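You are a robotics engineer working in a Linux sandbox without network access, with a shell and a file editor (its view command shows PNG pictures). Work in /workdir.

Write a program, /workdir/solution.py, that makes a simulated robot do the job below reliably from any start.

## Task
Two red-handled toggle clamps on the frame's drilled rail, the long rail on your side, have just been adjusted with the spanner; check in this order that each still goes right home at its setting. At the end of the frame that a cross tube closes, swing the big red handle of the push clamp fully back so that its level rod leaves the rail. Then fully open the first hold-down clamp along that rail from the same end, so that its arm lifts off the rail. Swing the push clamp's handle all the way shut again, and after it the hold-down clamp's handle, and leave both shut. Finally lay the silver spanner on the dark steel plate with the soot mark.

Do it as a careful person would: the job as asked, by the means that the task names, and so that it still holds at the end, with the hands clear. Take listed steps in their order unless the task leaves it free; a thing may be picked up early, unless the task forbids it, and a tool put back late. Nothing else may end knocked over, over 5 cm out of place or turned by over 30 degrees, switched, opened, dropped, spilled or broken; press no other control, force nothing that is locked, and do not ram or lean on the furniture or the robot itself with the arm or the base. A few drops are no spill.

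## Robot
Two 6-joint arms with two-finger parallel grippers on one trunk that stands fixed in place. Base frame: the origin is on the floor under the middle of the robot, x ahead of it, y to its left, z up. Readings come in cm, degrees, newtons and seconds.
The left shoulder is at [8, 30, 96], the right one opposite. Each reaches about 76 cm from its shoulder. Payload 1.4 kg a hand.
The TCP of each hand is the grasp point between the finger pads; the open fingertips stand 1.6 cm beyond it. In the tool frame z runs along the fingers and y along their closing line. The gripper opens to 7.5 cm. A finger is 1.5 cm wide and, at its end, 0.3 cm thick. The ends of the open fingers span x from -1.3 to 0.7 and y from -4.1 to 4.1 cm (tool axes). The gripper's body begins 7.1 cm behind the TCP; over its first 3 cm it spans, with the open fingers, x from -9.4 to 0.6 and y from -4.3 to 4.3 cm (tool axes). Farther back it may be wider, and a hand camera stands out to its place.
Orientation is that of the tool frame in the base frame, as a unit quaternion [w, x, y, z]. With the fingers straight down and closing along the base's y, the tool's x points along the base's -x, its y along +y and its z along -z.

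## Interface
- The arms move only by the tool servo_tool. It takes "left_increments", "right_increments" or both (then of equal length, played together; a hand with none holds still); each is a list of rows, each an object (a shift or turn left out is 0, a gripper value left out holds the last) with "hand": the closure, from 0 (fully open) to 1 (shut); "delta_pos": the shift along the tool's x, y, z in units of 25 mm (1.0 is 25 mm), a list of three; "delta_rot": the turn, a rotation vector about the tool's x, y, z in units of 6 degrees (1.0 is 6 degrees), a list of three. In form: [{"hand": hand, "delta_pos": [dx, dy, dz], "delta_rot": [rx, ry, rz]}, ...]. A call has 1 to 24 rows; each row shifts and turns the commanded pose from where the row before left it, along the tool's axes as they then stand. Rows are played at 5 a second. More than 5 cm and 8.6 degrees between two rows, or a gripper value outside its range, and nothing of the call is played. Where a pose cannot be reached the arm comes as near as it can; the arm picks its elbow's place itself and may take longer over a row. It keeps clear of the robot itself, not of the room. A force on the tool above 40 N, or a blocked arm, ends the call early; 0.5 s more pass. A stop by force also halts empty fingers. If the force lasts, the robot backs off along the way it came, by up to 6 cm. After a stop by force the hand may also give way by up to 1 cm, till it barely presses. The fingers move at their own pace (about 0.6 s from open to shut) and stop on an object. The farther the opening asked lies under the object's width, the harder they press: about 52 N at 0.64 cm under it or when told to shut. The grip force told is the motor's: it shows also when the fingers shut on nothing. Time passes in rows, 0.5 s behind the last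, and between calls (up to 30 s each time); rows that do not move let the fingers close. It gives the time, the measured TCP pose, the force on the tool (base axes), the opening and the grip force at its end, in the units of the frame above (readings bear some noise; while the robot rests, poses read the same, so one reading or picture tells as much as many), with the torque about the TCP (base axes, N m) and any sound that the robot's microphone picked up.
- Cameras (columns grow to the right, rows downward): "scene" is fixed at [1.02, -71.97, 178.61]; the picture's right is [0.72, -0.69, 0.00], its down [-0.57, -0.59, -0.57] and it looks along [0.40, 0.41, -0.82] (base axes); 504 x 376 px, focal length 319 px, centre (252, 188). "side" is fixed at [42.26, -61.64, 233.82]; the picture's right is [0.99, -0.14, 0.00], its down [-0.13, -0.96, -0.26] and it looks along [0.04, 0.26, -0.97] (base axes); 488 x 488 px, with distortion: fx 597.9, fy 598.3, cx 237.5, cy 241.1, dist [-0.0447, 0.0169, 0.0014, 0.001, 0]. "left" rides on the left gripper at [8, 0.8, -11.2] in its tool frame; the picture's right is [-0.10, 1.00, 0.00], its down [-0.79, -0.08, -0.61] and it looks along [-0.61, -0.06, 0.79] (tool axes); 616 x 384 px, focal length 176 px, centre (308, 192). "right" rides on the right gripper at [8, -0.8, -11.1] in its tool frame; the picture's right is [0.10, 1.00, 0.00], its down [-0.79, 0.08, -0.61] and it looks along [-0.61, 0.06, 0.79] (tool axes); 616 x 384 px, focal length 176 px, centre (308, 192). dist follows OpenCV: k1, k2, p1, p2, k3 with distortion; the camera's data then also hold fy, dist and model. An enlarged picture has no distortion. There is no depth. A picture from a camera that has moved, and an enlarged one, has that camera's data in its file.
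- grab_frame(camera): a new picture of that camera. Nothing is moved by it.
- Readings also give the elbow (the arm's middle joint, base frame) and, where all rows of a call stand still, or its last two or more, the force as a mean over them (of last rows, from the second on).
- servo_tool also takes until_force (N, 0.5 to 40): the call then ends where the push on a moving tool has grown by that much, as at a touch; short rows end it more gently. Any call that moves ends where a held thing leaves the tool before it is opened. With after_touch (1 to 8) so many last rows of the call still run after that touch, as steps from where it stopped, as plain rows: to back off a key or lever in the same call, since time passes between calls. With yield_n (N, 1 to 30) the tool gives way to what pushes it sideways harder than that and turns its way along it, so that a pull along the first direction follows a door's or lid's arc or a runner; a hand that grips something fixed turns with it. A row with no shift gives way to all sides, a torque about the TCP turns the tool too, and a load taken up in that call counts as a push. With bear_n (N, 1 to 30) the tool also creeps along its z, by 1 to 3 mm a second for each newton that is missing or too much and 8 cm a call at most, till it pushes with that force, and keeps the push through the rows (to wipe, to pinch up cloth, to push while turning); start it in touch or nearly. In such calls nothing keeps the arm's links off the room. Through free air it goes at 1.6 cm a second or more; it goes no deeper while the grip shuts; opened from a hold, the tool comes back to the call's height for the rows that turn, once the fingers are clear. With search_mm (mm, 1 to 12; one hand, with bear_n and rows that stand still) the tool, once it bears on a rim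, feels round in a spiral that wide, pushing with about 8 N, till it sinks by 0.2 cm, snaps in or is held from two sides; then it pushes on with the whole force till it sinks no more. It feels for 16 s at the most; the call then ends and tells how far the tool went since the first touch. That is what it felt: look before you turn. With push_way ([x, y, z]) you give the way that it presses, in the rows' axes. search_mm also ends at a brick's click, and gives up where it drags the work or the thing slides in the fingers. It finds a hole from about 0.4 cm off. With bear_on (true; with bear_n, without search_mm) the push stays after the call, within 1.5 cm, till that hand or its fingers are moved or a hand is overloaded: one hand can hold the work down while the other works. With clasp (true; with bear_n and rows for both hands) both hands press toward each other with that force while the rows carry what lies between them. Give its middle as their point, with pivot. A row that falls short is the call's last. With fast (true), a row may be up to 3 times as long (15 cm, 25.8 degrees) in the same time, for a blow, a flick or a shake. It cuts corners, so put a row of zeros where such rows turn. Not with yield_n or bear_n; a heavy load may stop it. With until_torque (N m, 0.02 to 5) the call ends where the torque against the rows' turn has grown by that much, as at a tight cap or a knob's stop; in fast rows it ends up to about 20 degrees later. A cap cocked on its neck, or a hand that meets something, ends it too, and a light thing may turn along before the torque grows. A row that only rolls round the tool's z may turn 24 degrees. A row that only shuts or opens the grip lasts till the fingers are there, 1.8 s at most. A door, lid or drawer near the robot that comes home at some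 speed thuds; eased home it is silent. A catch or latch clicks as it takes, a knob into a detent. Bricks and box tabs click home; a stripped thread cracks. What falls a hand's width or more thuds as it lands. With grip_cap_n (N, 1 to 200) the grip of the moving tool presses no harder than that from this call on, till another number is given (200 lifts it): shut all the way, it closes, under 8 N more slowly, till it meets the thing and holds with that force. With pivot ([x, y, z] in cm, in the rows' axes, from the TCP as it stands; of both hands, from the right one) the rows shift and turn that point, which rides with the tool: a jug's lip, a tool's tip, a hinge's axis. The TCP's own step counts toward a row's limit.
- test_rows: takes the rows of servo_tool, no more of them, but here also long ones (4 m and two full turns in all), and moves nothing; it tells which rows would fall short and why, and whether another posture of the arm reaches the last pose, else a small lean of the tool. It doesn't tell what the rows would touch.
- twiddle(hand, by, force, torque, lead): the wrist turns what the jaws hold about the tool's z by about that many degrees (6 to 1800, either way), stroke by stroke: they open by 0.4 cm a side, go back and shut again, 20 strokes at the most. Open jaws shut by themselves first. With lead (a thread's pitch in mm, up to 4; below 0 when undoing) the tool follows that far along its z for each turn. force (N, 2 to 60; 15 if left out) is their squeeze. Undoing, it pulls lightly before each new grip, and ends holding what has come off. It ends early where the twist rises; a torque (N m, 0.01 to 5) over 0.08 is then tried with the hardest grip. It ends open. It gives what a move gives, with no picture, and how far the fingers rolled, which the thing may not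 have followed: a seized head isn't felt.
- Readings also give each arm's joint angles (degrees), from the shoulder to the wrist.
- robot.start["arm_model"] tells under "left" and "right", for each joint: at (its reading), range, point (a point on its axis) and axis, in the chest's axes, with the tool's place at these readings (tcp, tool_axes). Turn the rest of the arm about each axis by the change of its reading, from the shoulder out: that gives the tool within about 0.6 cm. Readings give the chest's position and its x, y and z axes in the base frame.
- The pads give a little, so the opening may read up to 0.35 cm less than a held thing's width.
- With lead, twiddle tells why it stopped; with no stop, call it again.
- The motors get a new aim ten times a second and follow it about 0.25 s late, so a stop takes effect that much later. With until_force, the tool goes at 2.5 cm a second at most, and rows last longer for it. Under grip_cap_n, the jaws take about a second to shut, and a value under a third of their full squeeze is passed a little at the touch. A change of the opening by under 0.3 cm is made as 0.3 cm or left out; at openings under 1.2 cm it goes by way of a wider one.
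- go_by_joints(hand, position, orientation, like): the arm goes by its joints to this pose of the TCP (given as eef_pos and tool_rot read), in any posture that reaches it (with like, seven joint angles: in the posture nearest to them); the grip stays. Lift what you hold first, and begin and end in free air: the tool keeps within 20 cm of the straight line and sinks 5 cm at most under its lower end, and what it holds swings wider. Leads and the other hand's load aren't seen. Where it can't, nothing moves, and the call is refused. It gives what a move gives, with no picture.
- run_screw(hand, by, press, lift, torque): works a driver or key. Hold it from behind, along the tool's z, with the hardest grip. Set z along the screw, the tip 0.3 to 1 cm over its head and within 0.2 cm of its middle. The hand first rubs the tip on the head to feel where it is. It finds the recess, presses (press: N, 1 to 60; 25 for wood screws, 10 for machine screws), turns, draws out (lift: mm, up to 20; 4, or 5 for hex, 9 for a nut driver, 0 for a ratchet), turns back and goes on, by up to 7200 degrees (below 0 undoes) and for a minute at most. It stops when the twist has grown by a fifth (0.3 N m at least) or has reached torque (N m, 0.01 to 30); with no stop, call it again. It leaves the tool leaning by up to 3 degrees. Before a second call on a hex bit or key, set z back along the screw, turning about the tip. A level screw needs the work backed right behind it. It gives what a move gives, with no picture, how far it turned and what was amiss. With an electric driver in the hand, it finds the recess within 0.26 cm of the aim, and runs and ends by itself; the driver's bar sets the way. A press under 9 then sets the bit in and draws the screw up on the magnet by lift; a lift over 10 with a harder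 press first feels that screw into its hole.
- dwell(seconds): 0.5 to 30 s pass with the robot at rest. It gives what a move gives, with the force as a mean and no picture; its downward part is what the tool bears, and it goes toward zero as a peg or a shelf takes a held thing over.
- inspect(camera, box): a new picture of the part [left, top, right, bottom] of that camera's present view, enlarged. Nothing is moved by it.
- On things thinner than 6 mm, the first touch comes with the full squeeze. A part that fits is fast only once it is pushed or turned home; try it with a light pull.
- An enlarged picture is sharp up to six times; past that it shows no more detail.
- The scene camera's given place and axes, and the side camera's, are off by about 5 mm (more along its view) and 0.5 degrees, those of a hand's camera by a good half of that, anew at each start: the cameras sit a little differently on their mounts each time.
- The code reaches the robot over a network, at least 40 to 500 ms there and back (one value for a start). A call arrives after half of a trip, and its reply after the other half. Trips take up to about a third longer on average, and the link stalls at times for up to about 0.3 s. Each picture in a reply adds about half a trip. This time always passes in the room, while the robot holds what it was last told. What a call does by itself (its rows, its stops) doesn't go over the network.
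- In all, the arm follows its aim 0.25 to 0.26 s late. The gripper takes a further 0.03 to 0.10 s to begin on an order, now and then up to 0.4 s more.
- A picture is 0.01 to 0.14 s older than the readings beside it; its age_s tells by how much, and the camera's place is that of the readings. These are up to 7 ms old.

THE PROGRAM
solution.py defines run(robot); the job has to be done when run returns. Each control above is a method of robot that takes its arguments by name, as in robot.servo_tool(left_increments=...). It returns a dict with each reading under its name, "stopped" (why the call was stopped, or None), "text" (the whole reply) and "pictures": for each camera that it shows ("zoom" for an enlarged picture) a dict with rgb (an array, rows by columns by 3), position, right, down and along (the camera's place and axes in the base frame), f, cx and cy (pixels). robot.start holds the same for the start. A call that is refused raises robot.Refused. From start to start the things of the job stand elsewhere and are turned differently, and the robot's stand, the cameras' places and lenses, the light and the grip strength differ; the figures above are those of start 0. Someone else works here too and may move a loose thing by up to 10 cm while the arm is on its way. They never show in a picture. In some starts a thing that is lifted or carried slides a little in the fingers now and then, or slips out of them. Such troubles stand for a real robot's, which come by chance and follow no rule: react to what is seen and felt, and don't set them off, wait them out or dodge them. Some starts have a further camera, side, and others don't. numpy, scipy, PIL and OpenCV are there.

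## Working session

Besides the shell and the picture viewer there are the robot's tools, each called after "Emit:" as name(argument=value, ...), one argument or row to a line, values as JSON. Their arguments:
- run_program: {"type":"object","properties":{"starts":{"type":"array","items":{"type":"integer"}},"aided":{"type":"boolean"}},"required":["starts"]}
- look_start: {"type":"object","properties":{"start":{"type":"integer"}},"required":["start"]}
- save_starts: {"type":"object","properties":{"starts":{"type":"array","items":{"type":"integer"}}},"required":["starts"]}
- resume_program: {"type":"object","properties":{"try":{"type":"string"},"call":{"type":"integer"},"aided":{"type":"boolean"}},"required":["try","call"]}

Start 0 reads:
time_s: 0.0
left_eef_pos: [39.82, 30.17, 88.58]
left_tool_rot: [0.003, 0.001, 1.0, 0.003]
left_wrist_force: [-0.4, 0.6, 0.2]
left_wrist_torque: [0.0, 0.01, -0.07]
left_grip_width: 7.5
left_grasp_force: 0.0
left_joint angles: [-0.2, 26.6, 0.0, 93.2, 59.9, 90.3, -0.2]
left_elbow: [19.79, 30.01, 119.57]
right_eef_pos: [39.6, -30.02, 88.46]
right_tool_rot: [-0.002, -0.001, 1.0, 0.003]
right_wrist_force: [-0.9, -0.5, 0.0]
right_wrist_torque: [0.02, 0.01, 0.01]
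right_grip_width: 7.5
right_grasp_force: 0.0
right_joint angles: [-0.2, 26.7, 0.0, 93.4, 60.0, 89.6, -0.2]
right_elbow: [19.92, -29.99, 119.62]
chest position: [0.01, -0.0, 96.0]
chest axes: [[1.0, 0.0, 0.0], [0.0, 1.0, 0.0], [0.0, 0.0, 1.0]]
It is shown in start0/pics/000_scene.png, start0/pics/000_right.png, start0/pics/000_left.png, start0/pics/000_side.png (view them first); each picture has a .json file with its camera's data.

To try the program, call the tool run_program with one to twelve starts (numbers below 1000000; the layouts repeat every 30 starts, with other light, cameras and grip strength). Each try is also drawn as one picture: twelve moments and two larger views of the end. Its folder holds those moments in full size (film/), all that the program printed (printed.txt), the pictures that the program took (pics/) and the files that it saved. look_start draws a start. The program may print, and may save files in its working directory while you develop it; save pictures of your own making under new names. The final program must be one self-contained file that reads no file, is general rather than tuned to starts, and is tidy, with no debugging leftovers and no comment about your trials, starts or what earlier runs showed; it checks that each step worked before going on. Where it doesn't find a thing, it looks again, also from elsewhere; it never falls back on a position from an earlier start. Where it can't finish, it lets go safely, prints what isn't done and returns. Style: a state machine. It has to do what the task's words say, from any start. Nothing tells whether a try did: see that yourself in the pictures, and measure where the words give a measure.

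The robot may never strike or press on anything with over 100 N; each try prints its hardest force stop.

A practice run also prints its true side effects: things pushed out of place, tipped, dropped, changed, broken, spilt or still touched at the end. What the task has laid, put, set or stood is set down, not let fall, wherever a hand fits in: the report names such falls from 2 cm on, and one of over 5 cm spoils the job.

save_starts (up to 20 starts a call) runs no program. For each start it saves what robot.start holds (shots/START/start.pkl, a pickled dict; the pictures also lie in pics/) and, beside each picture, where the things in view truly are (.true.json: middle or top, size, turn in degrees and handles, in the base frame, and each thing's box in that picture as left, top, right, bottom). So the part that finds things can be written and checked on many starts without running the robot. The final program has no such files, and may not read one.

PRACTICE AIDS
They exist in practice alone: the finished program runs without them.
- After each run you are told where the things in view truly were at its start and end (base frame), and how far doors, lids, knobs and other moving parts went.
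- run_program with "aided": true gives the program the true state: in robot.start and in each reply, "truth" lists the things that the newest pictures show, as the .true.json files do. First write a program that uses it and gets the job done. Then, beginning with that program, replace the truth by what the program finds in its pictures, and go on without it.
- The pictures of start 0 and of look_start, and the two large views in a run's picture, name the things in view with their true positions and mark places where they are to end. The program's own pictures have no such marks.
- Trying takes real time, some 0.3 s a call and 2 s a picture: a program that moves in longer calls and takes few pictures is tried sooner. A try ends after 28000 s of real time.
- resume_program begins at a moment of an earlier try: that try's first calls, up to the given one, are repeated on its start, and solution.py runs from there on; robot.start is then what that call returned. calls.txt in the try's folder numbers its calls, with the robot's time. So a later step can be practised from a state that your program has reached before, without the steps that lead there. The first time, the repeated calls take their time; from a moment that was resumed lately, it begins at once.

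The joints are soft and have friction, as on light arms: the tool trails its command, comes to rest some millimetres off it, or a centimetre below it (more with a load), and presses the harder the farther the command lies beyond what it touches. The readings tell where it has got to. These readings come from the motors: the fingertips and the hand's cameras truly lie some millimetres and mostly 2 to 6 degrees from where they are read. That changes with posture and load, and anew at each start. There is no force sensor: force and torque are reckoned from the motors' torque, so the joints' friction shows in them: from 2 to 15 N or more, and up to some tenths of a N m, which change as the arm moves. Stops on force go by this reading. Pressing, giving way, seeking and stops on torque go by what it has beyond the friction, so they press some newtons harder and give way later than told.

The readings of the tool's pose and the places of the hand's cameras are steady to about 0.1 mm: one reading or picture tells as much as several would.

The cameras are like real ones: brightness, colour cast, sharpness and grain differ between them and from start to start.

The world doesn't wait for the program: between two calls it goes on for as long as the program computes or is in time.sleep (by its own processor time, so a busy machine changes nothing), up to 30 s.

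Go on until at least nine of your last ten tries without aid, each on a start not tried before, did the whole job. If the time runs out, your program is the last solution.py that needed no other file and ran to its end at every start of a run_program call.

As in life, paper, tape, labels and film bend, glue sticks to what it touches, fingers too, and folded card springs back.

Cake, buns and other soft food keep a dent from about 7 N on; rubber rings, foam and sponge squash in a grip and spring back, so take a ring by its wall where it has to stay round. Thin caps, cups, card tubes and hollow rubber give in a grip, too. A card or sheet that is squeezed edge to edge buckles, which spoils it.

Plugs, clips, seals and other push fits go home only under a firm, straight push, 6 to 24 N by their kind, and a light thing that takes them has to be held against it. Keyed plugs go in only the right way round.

```bash
cd /workdir; ls -laR . | head -50; cat start0/pics/*.json; nproc; free -g; python3 -V; pip list 2>/dev/null
```

```text
.:
total 16
drwxr-xr-x  4 agent agent 4096 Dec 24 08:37 .
drwxr-xr-x 22 root  root  4096 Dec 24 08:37 ..
drwxr-xr-x  2 agent agent 4096 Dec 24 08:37 pics
drwxr-xr-x  3 agent agent 4096 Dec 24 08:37 start0

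./pics:
total 8
drwxr-xr-x 2 agent agent 4096 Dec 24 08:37 .
drwxr-xr-x 4 agent agent 4096 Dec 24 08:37 ..

./start0:
total 12
drwxr-xr-x 3 agent agent 4096 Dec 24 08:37 .
drwxr-xr-x 4 agent agent 4096 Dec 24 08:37 ..
drwxr-xr-x 2 agent agent 4096 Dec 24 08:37 pics

./start0/pics:
total 1392
drwxr-xr-x 2 agent agent   4096 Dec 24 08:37 .
drwxr-xr-x 3 agent agent   4096 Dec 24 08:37 ..
-rw-r--r-- 1 agent agent    193 Jan  1  1970 000_left.json
-rw-r--r-- 1 agent agent 333676 Jan  1  1970 000_left.png
-rw-r--r-- 1 agent agent    195 Jan  1  1970 000_right.json
-rw-r--r-- 1 agent agent 329632 Jan  1  1970 000_right.png
-rw-r--r-- 1 agent agent    195 Jan  1  1970 000_scene.json
-rw-r--r-- 1 agent agent 358445 Jan  1  1970 000_scene.png
-rw-r--r-- 1 agent agent    274 Jan  1  1970 000_side.json
-rw-r--r-- 1 agent agent 369466 Jan  1  1970 000_side.png
{"position": [31.78, 30.9, 99.7], "right": [0.099, 0.9951, 0.0031], "down": [0.7835, -0.0799, 0.6163], "along": [0.6135, -0.0587, -0.7875], "f": 175.7, "cx": 308.0, "cy": 192.0, "age_s": 0.044}{"position": [31.62, -30.83, 99.66], "right": [-0.0978, 0.9952, 0.0059], "down": [0.7889, 0.074, 0.6101], "along": [0.6067, 0.0643, -0.7924], "f": 175.7, "cx": 308.0, "cy": 192.0, "age_s": 0.039}{"position": [1.02, -71.97, 178.61], "right": [0.7241, -0.6897, 0.0], "down": [-0.5652, -0.5934, -0.5731], "along": [0.3953, 0.415, -0.8195], "f": 319.1, "cx": 252.0, "cy": 188.0, "age_s": 0.053}{"position": [42.26, -61.64, 233.82], "right": [0.9907, -0.1364, 0.0], "down": [-0.1318, -0.9571, -0.2581], "along": [0.0352, 0.2557, -0.9661], "f": 597.9, "cx": 237.5, "cy": 241.1, "fy": 598.3, "dist": [-0.0447, 0.0169, 0.0014, 0.001, 0], "model": "radial", "age_s": 0.039}2
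               total        used        free      shared  buff/cache   available
Mem:               3           0           3           0           0           3
Swap:              0           0           0
Python 3.13.15
```

View /workdir/start0/pics/000_scene.png

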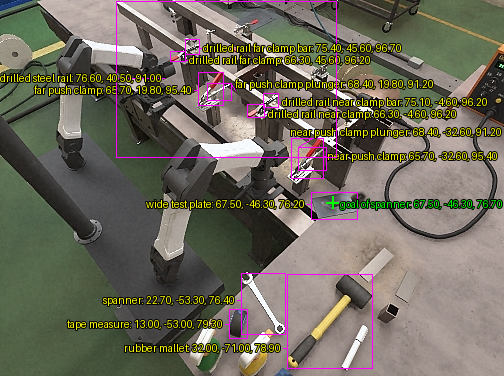

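View /workdir/start0/pics/000_side.png

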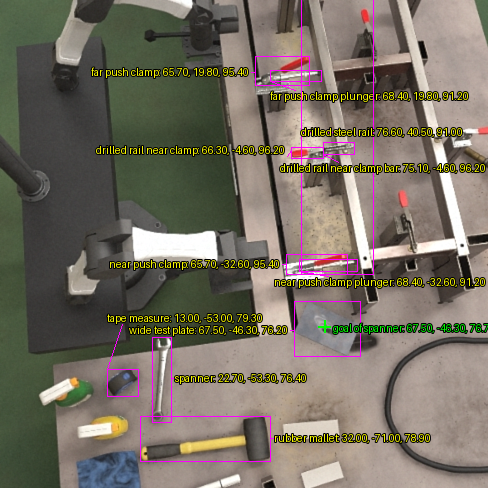

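View /workdir/start0/pics/000_left.png

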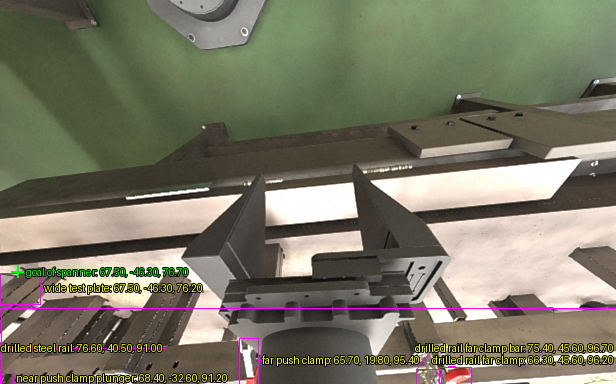

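View /workdir/start0/pics/000_right.png

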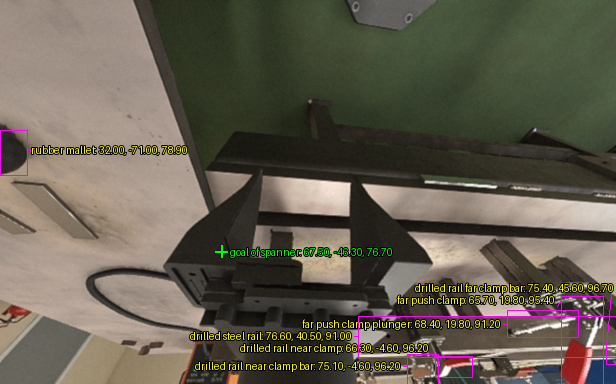

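Emit:
save_starts(
  starts=[0,1,2,3,4,5,6,7,8,9,10,11,12,13,14,15,16,17,18,19],
)

```text
shots/0: start.pkl, pics/000_scene.true.json, pics/000_right.true.json, pics/000_left.true.json, pics/000_side.true.json
shots/1: start.pkl, pics/000_scene.true.json, pics/000_right.true.json, pics/000_left.true.json, pics/000_side.true.json
shots/2: start.pkl, pics/000_scene.true.json, pics/000_right.true.json, pics/000_left.true.json, pics/000_side.true.json
shots/3: start.pkl, pics/000_scene.true.json, pics/000_right.true.json, pics/000_left.true.json, pics/000_side.true.json
shots/4: start.pkl, pics/000_scene.true.json, pics/000_right.true.json, pics/000_left.true.json, pics/000_side.true.json
shots/5: start.pkl, pics/000_scene.true.json, pics/000_right.true.json, pics/000_left.true.json, pics/000_side.true.json
shots/6: start.pkl, pics/000_scene.true.json, pics/000_right.true.json, pics/000_left.true.json, pics/000_side.true.json
shots/7: start.pkl, pics/000_scene.true.json, pics/000_right.true.json, pics/000_left.true.json, pics/000_side.true.json
shots/8: start.pkl, pics/000_scene.true.json, pics/000_right.true.json, pics/000_left.true.json, pics/000_side.true.json
shots/9: start.pkl, pics/000_scene.true.json, pics/000_right.true.json, pics/000_left.true.json, pics/000_side.true.json
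shots/10: start.pkl, pics/000_scene.true.json, pics/000_right.true.json, pics/000_left.true.json, pics/000_side.true.json
shots/11: start.pkl, pics/000_scene.true.json, pics/000_right.true.json, pics/000_left.true.json, pics/000_side.true.json
shots/12: start.pkl, pics/000_scene.true.json, pics/000_right.true.json, pics/000_left.true.json, pics/000_side.true.json
shots/13: start.pkl, pics/000_scene.true.json, pics/000_right.true.json, pics/000_left.true.json, pics/000_side.true.json
shots/14: start.pkl, pics/000_scene.true.json, pics/000_right.true.json, pics/000_left.true.json, pics/000_side.true.json
shots/15: start.pkl, pics/000_scene.true.json, pics/000_right.true.json, pics/000_left.true.json, pics/000_side.true.json
shots/16: start.pkl, pics/000_scene.true.json, pics/000_right.true.json, pics/000_left.true.json, pics/000_side.true.json
shots/17: start.pkl, pics/000_scene.true.json, pics/000_right.true.json, pics/000_left.true.json, pics/000_side.true.json
shots/18: start.pkl, pics/000_scene.true.json, pics/000_right.true.json, pics/000_left.true.json, pics/000_side.true.json
shots/19: start.pkl, pics/000_scene.true.json, pics/000_right.true.json, pics/000_left.true.json, pics/000_side.true.json
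```

```bash
cd /workdir; ls -R shots | head -40; python3 -c "import numpy, scipy, cv2, PIL; print(numpy.__version__, scipy.__version__, cv2.__version__, PIL.__version__)"; python3 -c "import matplotlib"; python3 -c "import torch"; python3 -c "import sklearn"; which gcc g++ cc
```

```text
shots:
0
1
10
11
12
13
14
15
16
17
18
19
2
3
4
5
6
7
8
9

shots/0:
pics
start.pkl

shots/0/pics:
000_left.json
000_left.png
000_left.true.json
000_right.json
000_right.png
000_right.true.json
000_scene.json
000_scene.png
000_scene.true.json
000_side.json
000_side.png
000_side.true.json

2.3.5 1.16.1 4.12.0 12.3.0Traceback (most recent call last):
  File "<string>", line 1, in <module>
    import matplotlib
ModuleNotFoundError: No module named 'matplotlib'
Traceback (most recent call last):
  File "<string>", line 1, in <module>
    import torch
ModuleNotFoundError: No module named 'torch'
Traceback (most recent call last):
  File "<string>", line 1, in <module>
    import sklearn
ModuleNotFoundError: No module named 'sklearn'
which: no gcc in (/usr/local/sbin:/usr/local/bin:/usr/sbin:/usr/bin:/sbin:/bin)
which: no g++ in (/usr/local/sbin:/usr/local/bin:/usr/sbin:/usr/bin:/sbin:/bin)
which: no cc in (/usr/local/sbin:/usr/local/bin:/usr/sbin:/usr/bin:/sbin:/bin)
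```

```bash
cd /workdir; python3 -c "
import pickle, json
d=pickle.load(open('shots/0/start.pkl','rb'))
for k,v in d.items():
    if k=='pictures':
        for c,p in v.items(): print(c,{a:(b.shape if hasattr(b,'shape') else b) for a,b in p.items()})
    else: print(k,v)
"; cat shots/0/pics/000_scene.true.json
```

```text
stopped None
text time_s: 0.0
left_eef_pos: [39.82, 30.17, 88.58]
left_tool_rot: [0.003, 0.001, 1.0, 0.003]
left_wrist_force: [-0.4, 0.6, 0.2]
left_wrist_torque: [0.0, 0.01, -0.07]
left_grip_width: 7.5
left_grasp_force: 0.0
left_joint angles: [-0.2, 26.6, 0.0, 93.2, 59.9, 90.3, -0.2]
left_elbow: [19.79, 30.01, 119.57]
right_eef_pos: [39.6, -30.02, 88.46]
right_tool_rot: [-0.002, -0.001, 1.0, 0.003]
right_wrist_force: [-0.9, -0.5, 0.0]
right_wrist_torque: [0.02, 0.01, 0.01]
right_grip_width: 7.5
right_grasp_force: 0.0
right_joint angles: [-0.2, 26.7, 0.0, 93.4, 60.0, 89.6, -0.2]
right_elbow: [19.92, -29.99, 119.62]
chest position: [0.01, -0.0, 96.0]
chest axes: [[1.0, 0.0, 0.0], [0.0, 1.0, 0.0], [0.0, 0.0, 1.0]]
time_s 0.0
left_eef_pos [39.82, 30.17, 88.58]
left_tool_rot [0.003, 0.001, 1.0, 0.003]
left_wrist_force [-0.4, 0.6, 0.2]
left_wrist_torque [0.0, 0.01, -0.07]
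left_grip_width 7.5
left_grasp_force 0.0
left_joint angles [-0.2, 26.6, 0.0, 93.2, 59.9, 90.3, -0.2]
left_elbow [19.79, 30.01, 119.57]
right_eef_pos [39.6, -30.02, 88.46]
right_tool_rot [-0.002, -0.001, 1.0, 0.003]
right_wrist_force [-0.9, -0.5, 0.0]
right_wrist_torque [0.02, 0.01, 0.01]
right_grip_width 7.5
right_grasp_force 0.0
right_joint angles [-0.2, 26.7, 0.0, 93.4, 60.0, 89.6, -0.2]
right_elbow [19.92, -29.99, 119.62]
chest position [0.01, -0.0, 96.0]
chest axes [[1.0, 0.0, 0.0], [0.0, 1.0, 0.0], [0.0, 0.0, 1.0]]
scene {'position': (3,), 'right': (3,), 'down': (3,), 'along': (3,), 'f': 319.1, 'cx': 252.0, 'cy': 188.0, 'age_s': 0.053, 'rgb': (376, 504, 3)}
right {'position': (3,), 'right': (3,), 'down': (3,), 'along': (3,), 'f': 175.7, 'cx': 308.0, 'cy': 192.0, 'age_s': 0.039, 'rgb': (384, 616, 3)}
left {'position': (3,), 'right': (3,), 'down': (3,), 'along': (3,), 'f': 175.7, 'cx': 308.0, 'cy': 192.0, 'age_s': 0.044, 'rgb': (384, 616, 3)}
side {'position': (3,), 'right': (3,), 'down': (3,), 'along': (3,), 'f': 597.9, 'cx': 237.5, 'cy': 241.1, 'fy': 598.3, 'dist': (5,), 'model': 'radial', 'age_s': 0.039, 'rgb': (488, 488, 3)}
arm_model {'left': {'at': [-0.15, 26.62, 0.0, 93.16, 59.89, 90.26, -0.23], 'range': [[-148.0, 173.0], [-88.0, 118.0], [0.0, 0.0], [2.0, 175.0], [-88.0, 88.0], [2.0, 178.0], [-118.0, 118.0]], 'point': [[6.0, 30.0, -4.09], [8.0, 30.0, 0.0], [8.0, 30.0, 0.0], [19.83, 30.03, 23.6], [44.08, 30.1, 16.64], [48.07, 30.11, 9.26], [44.14, 30.12, 5.71]], 'axis': [[0.0, 0.0, -1.0], [-0.0027, 1.0, 0.0], [0.0, 0.0, 0.0], [-0.0027, 1.0, 0.0], [-0.0027, 1.0, 0.0], [1.0, 0.0027, 0.0058], [-0.0058, -0.0045, 1.0]], 'slides': [False, False, False, False, False, False, False], 'tcp': [39.81, 30.18, -7.42], 'tool_axes': [[-1.0, 0.0013, -0.0058], [0.0013, 1.0, 0.0045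], [0.0058, 0.0045, -1.0]]}, 'right': {'at': [-0.19, 26.72, 0.0, 93.42, 60.03, 89.58, -0.25], 'range': [[-148.0, 173.0], [-88.0, 118.0], [0.0, 0.0], [2.0, 175.0], [-88.0, 88.0], [2.0, 178.0], [-118.0, 118.0]], 'point': [[6.0, -30.0, -4.09], [8.0, -30.0, 0.0], [8.0, -30.0, 0.0], [19.87, -30.04, 23.58], [44.07, -30.12, 16.47], [48.0, -30.14, 9.06], [44.04, -30.1, 5.54]], 'axis': [[0.0, 0.0, 1.0], [0.0033, 1.0, 0.0], [0.0, 0.0, 0.0], [0.0033, 1.0, 0.0], [0.0033, 1.0, 0.0], [-1.0, 0.0033, 0.003], [-0.0029, 0.0074, -1.0]], 'slides': [False, False, False, False, False, False, False], 'tcp': [39.6, -30.01, -7.55], 'tool_axes': [[-1.0, -0.001, 0.0029], [-0.001, 1.0, 0.0074], [-0.0029, 0.0074, -1.0]]}}
{"time_s": 0.0, "things": [{"name": "near push clamp", "centre": [65.7, -32.6, 95.4], "handles": [[68.4, -32.6, 97.3]], "moves": "turns", "axis": [0.0, -1.0, 0.0], "pivot": [58.2, -32.6, 90.2], "now": -0.0, "shut_open": [0.0, 115.0], "box": [291, 138, 323, 178]}, {"name": "drilled rail near clamp", "centre": [66.3, -4.6, 96.2], "handles": [[64.5, -4.6, 96.2]], "moves": "turns", "axis": [0.0, 1.0, 0.0], "pivot": [69.1, -4.6, 95.6], "now": -0.0, "shut_open": [0.0, 62.0], "box": [247, 104, 264, 117]}, {"name": "spanner", "centre": [22.7, -53.3, 76.4], "size": [21.5, 3.9, 1.1], "yaw": 79.0, "tilt": 1, "foot_top_z": [75.7, 77.2], "handles": [[22.8, -53.3, 76.4]], "box": [241, 273, 285, 334]}, {"name": "wide test plate", "centre": [67.5, -46.3, 76.2], "size": [15.0, 9.0, 0.4], "yaw": -32.0, "tilt": 0, "foot_top_z": [76.0, 76.4], "box": [311, 192, 357, 219]}, {"name": "far push clamp", "centre": [65.7, 19.8, 95.4], "handles": [[68.4, 19.8, 97.3]], "moves": "turns", "axis": [0.0, -1.0, 0.0], "pivot": [58.2, 19.8, 90.2], "now": -0.0, "shut_open": [0.0, 115.0], "box": [198, 72, 223, 105]}, {"name":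 "near push clamp plunger", "centre": [68.4, -32.6, 91.2], "moves": "slides", "axis": [-1.0, 0.0, 0.0], "now": 0.04, "shut_open": [0.0, 3.0], "box": [298, 147, 326, 170]}, {"name": "far push clamp plunger", "centre": [68.4, 19.8, 91.2], "moves": "slides", "axis": [-1.0, 0.0, 0.0], "now": 0.04, "shut_open": [0.0, 3.0], "box": [207, 83, 231, 100]}, {"name": "drilled rail far clamp", "centre": [66.3, 45.6, 96.2], "handles": [[64.5, 45.6, 96.2]], "moves": "turns", "axis": [0.0, 1.0, 0.0], "pivot": [69.1, 45.6, 95.6], "now": -0.0, "shut_open": [0.0, 62.0], "box": [170, 51, 185, 61]}, {"name": "tape measure", "centre": [13.0, -53.0, 79.3], "size": [7.2, 3.2, 6.7], "yaw": 30.0, "tilt": 1, "foot_top_z": [76.0, 82.7], "box": [229, 309, 247, 338]}, {"name": "drilled steel rail", "centre": [76.6, 40.5, 91.0], "size": [3.0, 151.1, 6.0], "yaw": 0.0, "tilt": 0, "foot_top_z": [88.0, 94.0], "box": [116, 1, 336, 157]}, {"name": "drilled rail far clamp bar", "centre": [75.4, 45.6, 96.7], "moves": "turns", "axis": [0.0, -1.0, 0.0], "pivot": [71.5, 45.6, 96.0], "now": 0.0, "shut_open": [0.0, 90.0], "box": [185, 39, 199, 54]}, {"name": "rubber mallet", "centre": [32.0, -71.0, 78.9], "size": [31.9, 10.1, 5.8], "yaw": 0.0, "tilt": 0, "foot_top_z": [76.0, 81.8], "handles": [[22.0, -71.0, 77.5]], "box": [287, 274, 372, 368]}, {"name": "drilled rail near clamp bar", "centre": [75.1, -4.6, 96.2], "moves": "turns", "axis": [0.0, -1.0, 0.0], "pivot": [71.5, -4.6, 96.0], "now": 0.0, "shut_open": [0.0, 90.0], "box": [263, 93, 278, 107]}]}
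```

Emit:
save_starts(
  starts=[20,21,22,23,24,25,26,27,28,29],
)

```text
shots/20: start.pkl, pics/000_scene.true.json, pics/000_right.true.json, pics/000_left.true.json, pics/000_side.true.json
shots/21: start.pkl, pics/000_scene.true.json, pics/000_right.true.json, pics/000_left.true.json, pics/000_side.true.json
shots/22: start.pkl, pics/000_scene.true.json, pics/000_right.true.json, pics/000_left.true.json, pics/000_side.true.json
shots/23: start.pkl, pics/000_scene.true.json, pics/000_right.true.json, pics/000_left.true.json, pics/000_side.true.json
shots/24: start.pkl, pics/000_scene.true.json, pics/000_right.true.json, pics/000_left.true.json, pics/000_side.true.json
shots/25: start.pkl, pics/000_scene.true.json, pics/000_right.true.json, pics/000_left.true.json, pics/000_side.true.json
shots/26: start.pkl, pics/000_scene.true.json, pics/000_right.true.json, pics/000_left.true.json, pics/000_side.true.json
shots/27: start.pkl, pics/000_scene.true.json, pics/000_right.true.json, pics/000_left.true.json, pics/000_side.true.json
shots/28: start.pkl, pics/000_scene.true.json, pics/000_right.true.json, pics/000_left.true.json, pics/000_side.true.json
shots/29: start.pkl, pics/000_scene.true.json, pics/000_right.true.json, pics/000_left.true.json, pics/000_side.true.json
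```

```bash
cd /workdir; mkdir -p dev v; cat > dev/common.py <<'E'
import pickle, json, glob, numpy as np, cv2
def load(s):
    return pickle.load(open(f'/workdir/shots/{s}/start.pkl','rb'))
def truth(s):
    t={}
    for f in glob.glob(f'/workdir/shots/{s}/pics/*.true.json'):
        for th in json.load(open(f))['things']:
            t[th['name']]=th
    return t
def save(name,rgb):
    cv2.imwrite(f'/workdir/v/{name}.png',np.ascontiguousarray(rgb[...,::-1]) if rgb.ndim==3 else rgb)
def tile(ims,cols):
    h=max(i.shape[0] for i in ims); w=max(i.shape[1] for i in ims)
    rows=(len(ims)+cols-1)//cols
    o=np.zeros((rows*h,cols*w,3),np.uint8)
    for k,i in enumerate(ims):
        if i.ndim==2: i=np.dstack([i]*3)
        o[k//cols*h:k//cols*h+i.shape[0],k%cols*w:k%cols*w+i.shape[1]]=i
    return o
def label(im,t):
    im=np.ascontiguousarray(im).copy(); cv2.putText(im,str(t),(4,16),0,0.55,(255,255,0),2); return im
E
cd dev; python3 -c "
from common import *
names=set()
for s in range(30):
    t=truth(s); d=load(s); names|=set(t)
    g=lambda n,k: t[n].get(k) if n in t else None
    print(s,'side' in d['pictures'],g('near push clamp','pivot'),g('near push clamp','axis'),g('drilled rail near clamp','pivot'),g('far push clamp','pivot'),'rail',g('drilled steel rail','yaw'),'sp',g('spanner','centre'),g('spanner','yaw'),'pl',g('wide test plate','centre'),g('wide test plate','yaw'))
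print(names)
for s in range(30):
    t=truth(s); d=load(s)
    g=lambda n,k: t[n].get(k) if n in t else None
    print(s,d['pictures']['scene']['position'],d['pictures']['scene']['f'],d['pictures']['side']['position'],g('spanner','size'),g('wide test plate','size'),g('tape measure','centre'),g('rubber mallet','centre'),d['chest position'])
save('scenes',tile([label(load(s)['pictures']['scene']['rgb'],s) for s in range(12)],3))
"
```

```text
0 True [58.2, -32.6, 90.2] [0.0, -1.0, 0.0] [69.1, -4.6, 95.6] [58.2, 19.8, 90.2] rail 0.0 sp [22.7, -53.3, 76.4] 79.0 pl [67.5, -46.3, 76.2] -32.0
1 True [58.2, -27.6, 90.2] [0.0, -1.0, 0.0] [69.1, 0.4, 95.6] [58.2, 24.8, 90.2] rail 0.0 sp [45.3, -43.8, 76.5] 4.0 pl [69.8, -49.4, 76.2] -101.0
2 True [58.2, -27.6, 90.2] [0.0, -1.0, 0.0] [69.1, 0.4, 95.6] [58.2, 24.8, 90.2] rail 0.0 sp [38.3, -52.0, 76.5] -168.0 pl [56.8, -47.6, 76.2] 97.0
3 True [53.2, -27.6, 90.2] [0.0, -1.0, 0.0] [64.1, 0.4, 95.6] [53.2, 24.8, 90.2] rail 0.0 sp [29.8, -47.8, 76.3] -66.0 pl [57.6, -52.6, 76.2] -91.0
4 True [53.2, -32.6, 90.2] [0.0, -1.0, 0.0] [64.1, -4.6, 95.6] [53.2, 19.8, 90.2] rail 0.0 sp [21.0, -52.7, 76.3] -114.0 pl [45.0, -52.0, 76.2] 148.0
5 True [57.1, 4.0, 90.2] [0.71, -0.71, 0.0] [45.0, 31.5, 95.6] [20.1, 41.0, 90.2] rail None sp [58.3, -22.3, 76.5] -119.0 pl [75.0, -8.8, 76.2] 138.0
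6 True [58.2, -32.6, 90.2] [0.0, -1.0, 0.0] [69.1, -4.6, 95.6] [58.2, 19.8, 90.2] rail 0.0 sp [30.3, -52.8, 76.4] 92.0 pl [55.8, -52.8, 76.2] -27.0
7 True [48.2, -27.6, 90.2] [0.0, -1.0, 0.0] [59.1, 0.4, 95.6] [48.2, 24.8, 90.2] rail 0.0 sp [31.6, -47.7, 76.3] -110.0 pl [59.3, -44.3, 76.2] 97.0
8 True [58.2, -27.6, 90.2] [0.0, -1.0, 0.0] [69.1, 0.4, 95.6] [58.2, 24.8, 90.2] rail 0.0 sp [48.7, -48.6, 76.5] 119.0 pl [65.2, -44.1, 76.2] -91.0
9 True [58.2, -27.6, 90.2] [0.0, -1.0, 0.0] [69.1, 0.4, 95.6] [58.2, 24.8, 90.2] rail 0.0 sp [30.2, -46.5, 76.5] 43.0 pl [65.3, -50.4, 76.2] -44.0
10 True [58.2, -32.6, 90.2] [0.0, -1.0, 0.0] [69.1, -4.6, 95.6] [58.2, 19.8, 90.2] rail 0.0 sp [30.8, -53.0, 76.4] 89.0 pl [49.5, -55.4, 76.2] -85.0
11 True [48.2, -32.6, 90.2] [0.0, -1.0, 0.0] [59.1, -4.6, 95.6] [48.2, 19.8, 90.2] rail 0.0 sp [18.2, -52.5, 76.5] -138.0 pl [56.4, -59.8, 76.2] 7.0
12 True [53.2, -27.6, 90.2] [0.0, -1.0, 0.0] [64.1, 0.4, 95.6] [53.2, 24.8, 90.2] rail 0.0 sp [30.8, -54.4, 76.5] -166.0 pl [61.0, -41.4, 76.2] -111.0
13 True [53.2, -27.6, 90.2] [0.0, -1.0, 0.0] [64.1, 0.4, 95.6] [53.2, 24.8, 90.2] rail 0.0 sp [28.3, -44.0, 76.5] -15.0 pl [55.9, -54.8, 76.2] 167.0
14 True [53.2, -27.6, 90.2] [0.0, -1.0, 0.0] [64.1, 0.4, 95.6] [53.2, 24.8, 90.2] rail 0.0 sp [24.7, -47.7, 76.5] 37.0 pl [63.8, -42.9, 76.2] 28.0
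15 True [53.2, -27.6, 90.2] [0.0, -1.0, 0.0] [64.1, 0.4, 95.6] [53.2, 24.8, 90.2] rail 0.0 sp [26.8, -45.3, 76.5] -151.0 pl [62.5, -54.9, 76.2] -159.0
16 True [53.2, -32.6, 90.2] [0.0, -1.0, 0.0] [64.1, -4.6, 95.6] [53.2, 19.8, 90.2] rail 0.0 sp [28.9, -54.8, 76.5] -54.0 pl [63.6, -48.3, 76.2] -160.0
17 True [48.2, -27.6, 90.2] [0.0, -1.0, 0.0] [59.1, 0.4, 95.6] [48.2, 24.8, 90.2] rail 0.0 sp [22.9, -46.4, 76.5] -41.0 pl [56.8, -42.2, 76.2] -7.0
18 True [53.2, -27.6, 90.2] [0.0, -1.0, 0.0] [64.1, 0.4, 95.6] [53.2, 24.8, 90.2] rail 0.0 sp [26.2, -47.9, 76.5] 125.0 pl [58.8, -51.6, 76.2] 122.0
19 True [53.2, -27.6, 90.2] [0.0, -1.0, 0.0] [64.1, 0.4, 95.6] [53.2, 24.8, 90.2] rail 0.0 sp [27.9, -45.1, 76.5] -5.0 pl [50.6, -54.2, 76.2] -96.0
20 True [53.2, -32.6, 90.2] [0.0, -1.0, 0.0] [64.1, -4.6, 95.6] [53.2, 19.8, 90.2] rail 0.0 sp [29.8, -52.2, 76.5] 48.0 pl [64.3, -54.5, 76.2] 160.0
21 True [64.2, 4.0, 90.2] [0.71, -0.71, 0.0] [52.1, 31.5, 95.6] [27.2, 41.0, 90.2] rail 45.0 sp [53.9, -34.8, 76.3] -14.0 pl [73.3, -19.9, 76.2] 127.0
22 True [53.2, -27.6, 90.2] [0.0, -1.0, 0.0] [64.1, 0.4, 95.6] [53.2, 24.8, 90.2] rail 0.0 sp [22.1, -47.8, 76.5] -131.0 pl [63.1, -50.7, 76.2] -10.0
23 True [58.2, -27.6, 90.2] [0.0, -1.0, 0.0] [69.1, 0.4, 95.6] [58.2, 24.8, 90.2] rail 0.0 sp [28.2, -48.2, 76.3] -107.0 pl [70.2, -49.9, 76.2] 77.0
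24 True [53.2, -27.6, 90.2] [0.0, -1.0, 0.0] [64.1, 0.4, 95.6] [53.2, 24.8, 90.2] rail 0.0 sp [34.6, -47.3, 76.4] 60.0 pl [61.6, -46.1, 76.2] 137.0
25 True [48.2, -22.6, 90.2] [0.0, -1.0, 0.0] [59.1, 5.4, 95.6] [48.2, 29.8, 90.2] rail None sp [19.0, -42.7, 76.5] 122.0 pl [39.2, -46.1, 76.2] 36.0
26 True [64.2, 4.0, 90.2] [0.71, -0.71, 0.0] [52.1, 31.5, 95.6] [27.2, 41.0, 90.2] rail 45.0 sp [53.7, -35.7, 76.4] 127.0 pl [75.0, -13.3, 76.2] -135.0
27 True [58.2, -27.6, 90.2] [0.0, -1.0, 0.0] [69.1, 0.4, 95.6] [58.2, 24.8, 90.2] rail 0.0 sp [28.7, -48.2, 76.4] 108.0 pl [62.7, -51.4, 76.2] -9.0
28 True [58.2, -27.6, 90.2] [0.0, -1.0, 0.0] [69.1, 0.4, 95.6] [58.2, 24.8, 90.2] rail 0.0 sp [37.6, -52.6, 76.5] -159.0 pl [67.4, -51.4, 76.2] 15.0
29 True [58.2, -32.6, 90.2] [0.0, -1.0, 0.0] [69.1, -4.6, 95.6] [58.2, 19.8, 90.2] rail 0.0 sp [29.6, -55.3, 76.5] -148.0 pl [67.1, -50.0, 76.2] 109.0
{'paint marker', 'wide test plate', 'drilled steel rail', 'near push clamp plunger', 'near push clamp', 'square tube stub', 'long flat bar', 'rubber mallet', 'cross tube clamp', 'plain cross tube', 'drilled rail far clamp', 'end tube clamp bar', 'anti-spatter spray trigger', 'drilled rail near clamp', 'drilled rail near clamp bar', 'cross tube clamp bar', 'degreaser spray', 'spanner', 'far push clamp', 'tape measure', 'shop rag', 'degreaser spray trigger', 'end tube clamp', 'anti-spatter spray', 'far push clamp plunger', 'drilled rail far clamp bar'}
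0 [  1.02 -71.97 178.61] 319.1 [ 42.26 -61.64 233.82] [21.5, 3.9, 1.1] [15.0, 9.0, 0.4] [13.0, -53.0, 79.3] [32.0, -71.0, 78.9] [0.01, -0.0, 96.0]
1 [109.37 -35.95 178.01] 453.3 [ 47.63 -22.22 197.36] [21.5, 3.9, 1.1] [15.0, 9.0, 0.4] [13.0, -48.0, 79.3] [32.0, -66.0, 78.9] [-0.01, -0.01, 96.0]
2 [123.83   8.01 160.88] 516.5 [ 55.36  -7.58 199.97] [21.5, 3.9, 1.1] [15.0, 9.0, 0.4] [13.0, -48.0, 79.3] [32.0, -66.0, 78.9] [0.02, -0.01, 96.0]
3 [112.75 -27.73 168.3 ] 510.1 [ 49.32 -18.47 199.55] [21.5, 3.9, 1.1] [15.0, 9.0, 0.4] [8.0, -48.0, 79.3] [27.0, -66.0, 78.9] [0.0, -0.0, 95.98]
4 [ -6.97 -85.03 212.24] 440.2 [ 26.62 -34.2  201.94] [21.5, 3.9, 1.1] [15.0, 9.0, 0.4] [8.0, -53.0, 79.3] [27.0, -71.0, 78.9] [0.0, 0.0, 95.99]
5 [ 16.6   61.58 162.78] 516.5 [ 23.4   34.87 220.97] [21.5, 3.9, 1.1] [15.0, 9.0, 0.4] [39.6, -42.4, 79.3] [65.8, -41.7, 78.9] [0.01, 0.01, 96.0]
6 [  8.67 -71.3  177.73] 330.1 [ 24.91 -48.55 232.06] [21.5, 3.9, 1.1] [15.0, 9.0, 0.4] [13.0, -53.0, 79.3] [32.0, -71.0, 78.9] [0.0, -0.0, 95.99]
7 [ 47.24  62.42 163.77] 516.5 [ 53.34  -5.35 199.51] [21.5, 3.9, 1.1] [15.0, 9.0, 0.4] None [22.0, -66.0, 78.9] [0.02, -0.01, 96.02]
8 [119.93  -8.16 171.44] 516.5 [ 53.84 -28.85 197.65] [21.5, 3.9, 1.1] [15.0, 9.0, 0.4] [13.0, -48.0, 79.3] [32.0, -66.0, 78.9] [0.0, 0.0, 96.0]
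9 [ 17.63  75.26 196.93] 505.0 [ 62.43 -13.5  199.3 ] [21.5, 3.9, 1.1] [15.0, 9.0, 0.4] [13.0, -48.0, 79.3] [32.0, -66.0, 78.9] [-0.01, -0.01, 96.0]
10 [  9.02 -66.08 181.2 ] 334.6 [ 63.6  -66.71 226.73] [21.5, 3.9, 1.1] [15.0, 9.0, 0.4] [13.0, -53.0, 79.3] [32.0, -71.0, 78.9] [-0.01, 0.0, 95.98]
11 [  4.97 -90.41 165.59] 314.1 [ 27.51 -10.41 202.98] [21.5, 3.9, 1.1] [15.0, 9.0, 0.4] [3.0, -53.0, 79.3] [22.0, -71.0, 78.9] [-0.0, 0.0, 96.0]
12 [ 45.03  46.93 182.08] 516.5 [ 64.13 -10.81 200.69] [21.5, 3.9, 1.1] [15.0, 9.0, 0.4] [8.0, -48.0, 79.3] [27.0, -66.0, 78.9] [0.0, 0.0, 96.0]
13 [ 76.5   57.96 154.98] 516.5 [ 39.3   16.97 193.68] [21.5, 3.9, 1.1] [15.0, 9.0, 0.4] None [27.0, -66.0, 78.9] [-0.01, 0.02, 96.0]
14 [110.87  58.83 195.95] 516.5 [ 48.32  24.41 196.09] [21.5, 3.9, 1.1] [15.0, 9.0, 0.4] [8.0, -48.0, 79.3] [27.0, -66.0, 78.9] [0.01, -0.01, 96.01]
15 [ 82.14  53.75 159.11] 516.5 [ 54.71 -27.68 198.74] [21.5, 3.9, 1.1] [15.0, 9.0, 0.4] [8.0, -48.0, 79.3] [27.0, -66.0, 78.9] [-0.0, 0.03, 96.01]
16 [103.2  -74.63 165.29] 427.2 [ 58.66 -37.14 202.29] [21.5, 3.9, 1.1] [15.0, 9.0, 0.4] [8.0, -53.0, 79.3] [27.0, -71.0, 78.9] [0.01, -0.0, 96.0]
17 [ 88.31  28.66 177.58] 516.5 [ 47.71 -18.62 200.91] [21.5, 3.9, 1.1] [15.0, 9.0, 0.4] None [22.0, -66.0, 78.9] [0.01, 0.0, 96.0]
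18 [ 68.48  60.59 159.25] 516.5 [ 72.18 -13.94 195.78] [21.5, 3.9, 1.1] [15.0, 9.0, 0.4] [8.0, -48.0, 79.3] [27.0, -66.0, 78.9] [0.01, 0.0, 96.01]
19 [107.38  -9.47 172.3 ] 516.5 [ 53.69 -51.51 191.77] [21.5, 3.9, 1.1] [15.0, 9.0, 0.4] [8.0, -48.0, 79.3] [27.0, -66.0, 78.9] [-0.01, -0.0, 96.01]
20 [  -7.83 -127.87  228.28] 516.5 [ 75.32 -60.88 228.18] [21.5, 3.9, 1.1] [15.0, 9.0, 0.4] [8.0, -53.0, 79.3] [27.0, -71.0, 78.9] [0.01, -0.0, 96.0]
21 [125.96 -27.9  151.13] 439.6 [ 66.43 -22.87 193.84] [21.5, 3.9, 1.1] [15.0, 9.0, 0.4] [46.7, -42.4, 79.3] None [0.01, 0.02, 96.0]
22 [128.42 -14.31 207.34] 516.5 [  4.06 -10.49 196.71] [21.5, 3.9, 1.1] [15.0, 9.0, 0.4] [8.0, -48.0, 79.3] [27.0, -66.0, 78.9] [0.01, -0.0, 96.0]
23 [125.07   2.38 165.28] 516.5 [ 69.13 -10.56 200.87] [21.5, 3.9, 1.1] [15.0, 9.0, 0.4] [13.0, -48.0, 79.3] [32.0, -66.0, 78.9] [0.0, 0.0, 96.02]
24 [ 27.85  59.79 164.75] 363.1 [ 96.39  -6.9  226.04] [21.5, 3.9, 1.1] [15.0, 9.0, 0.4] [8.0, -48.0, 79.3] [27.0, -66.0, 78.9] [0.01, 0.0, 96.01]
25 [111.78  12.07 155.29] 516.5 [ 66.22 -26.88 192.58] [21.5, 3.9, 1.1] [15.0, 9.0, 0.4] [2.5, -45.5, 79.3] [22.0, -61.0, 78.9] [-0.02, 0.01, 95.99]
26 [ 96.29 -39.77 175.37] 351.9 [ 23.88 -36.09 225.65] [21.5, 3.9, 1.1] [15.0, 9.0, 0.4] [46.7, -42.4, 79.3] None [0.01, 0.01, 96.01]
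27 [ 43.5   61.39 167.4 ] 516.5 [ 48.74  -5.99 201.68] [21.5, 3.9, 1.1] [15.0, 9.0, 0.4] [13.0, -48.0, 79.3] [32.0, -66.0, 78.9] [-0.01, 0.0, 96.01]
28 [ 61.8  -99.75 153.85] 364.3 [ 58.79  -9.86 202.28] [21.5, 3.9, 1.1] [15.0, 9.0, 0.4] [13.0, -48.0, 79.3] [32.0, -66.0, 78.9] [-0.01, 0.02, 96.0]
29 [ 24.74 -76.01 183.77] 325.0 [ 53.75 -20.36 205.1 ] [21.5, 3.9, 1.1] [15.0, 9.0, 0.4] [13.0, -53.0, 79.3] [32.0, -71.0, 78.9] [0.0, -0.01, 96.01]
```

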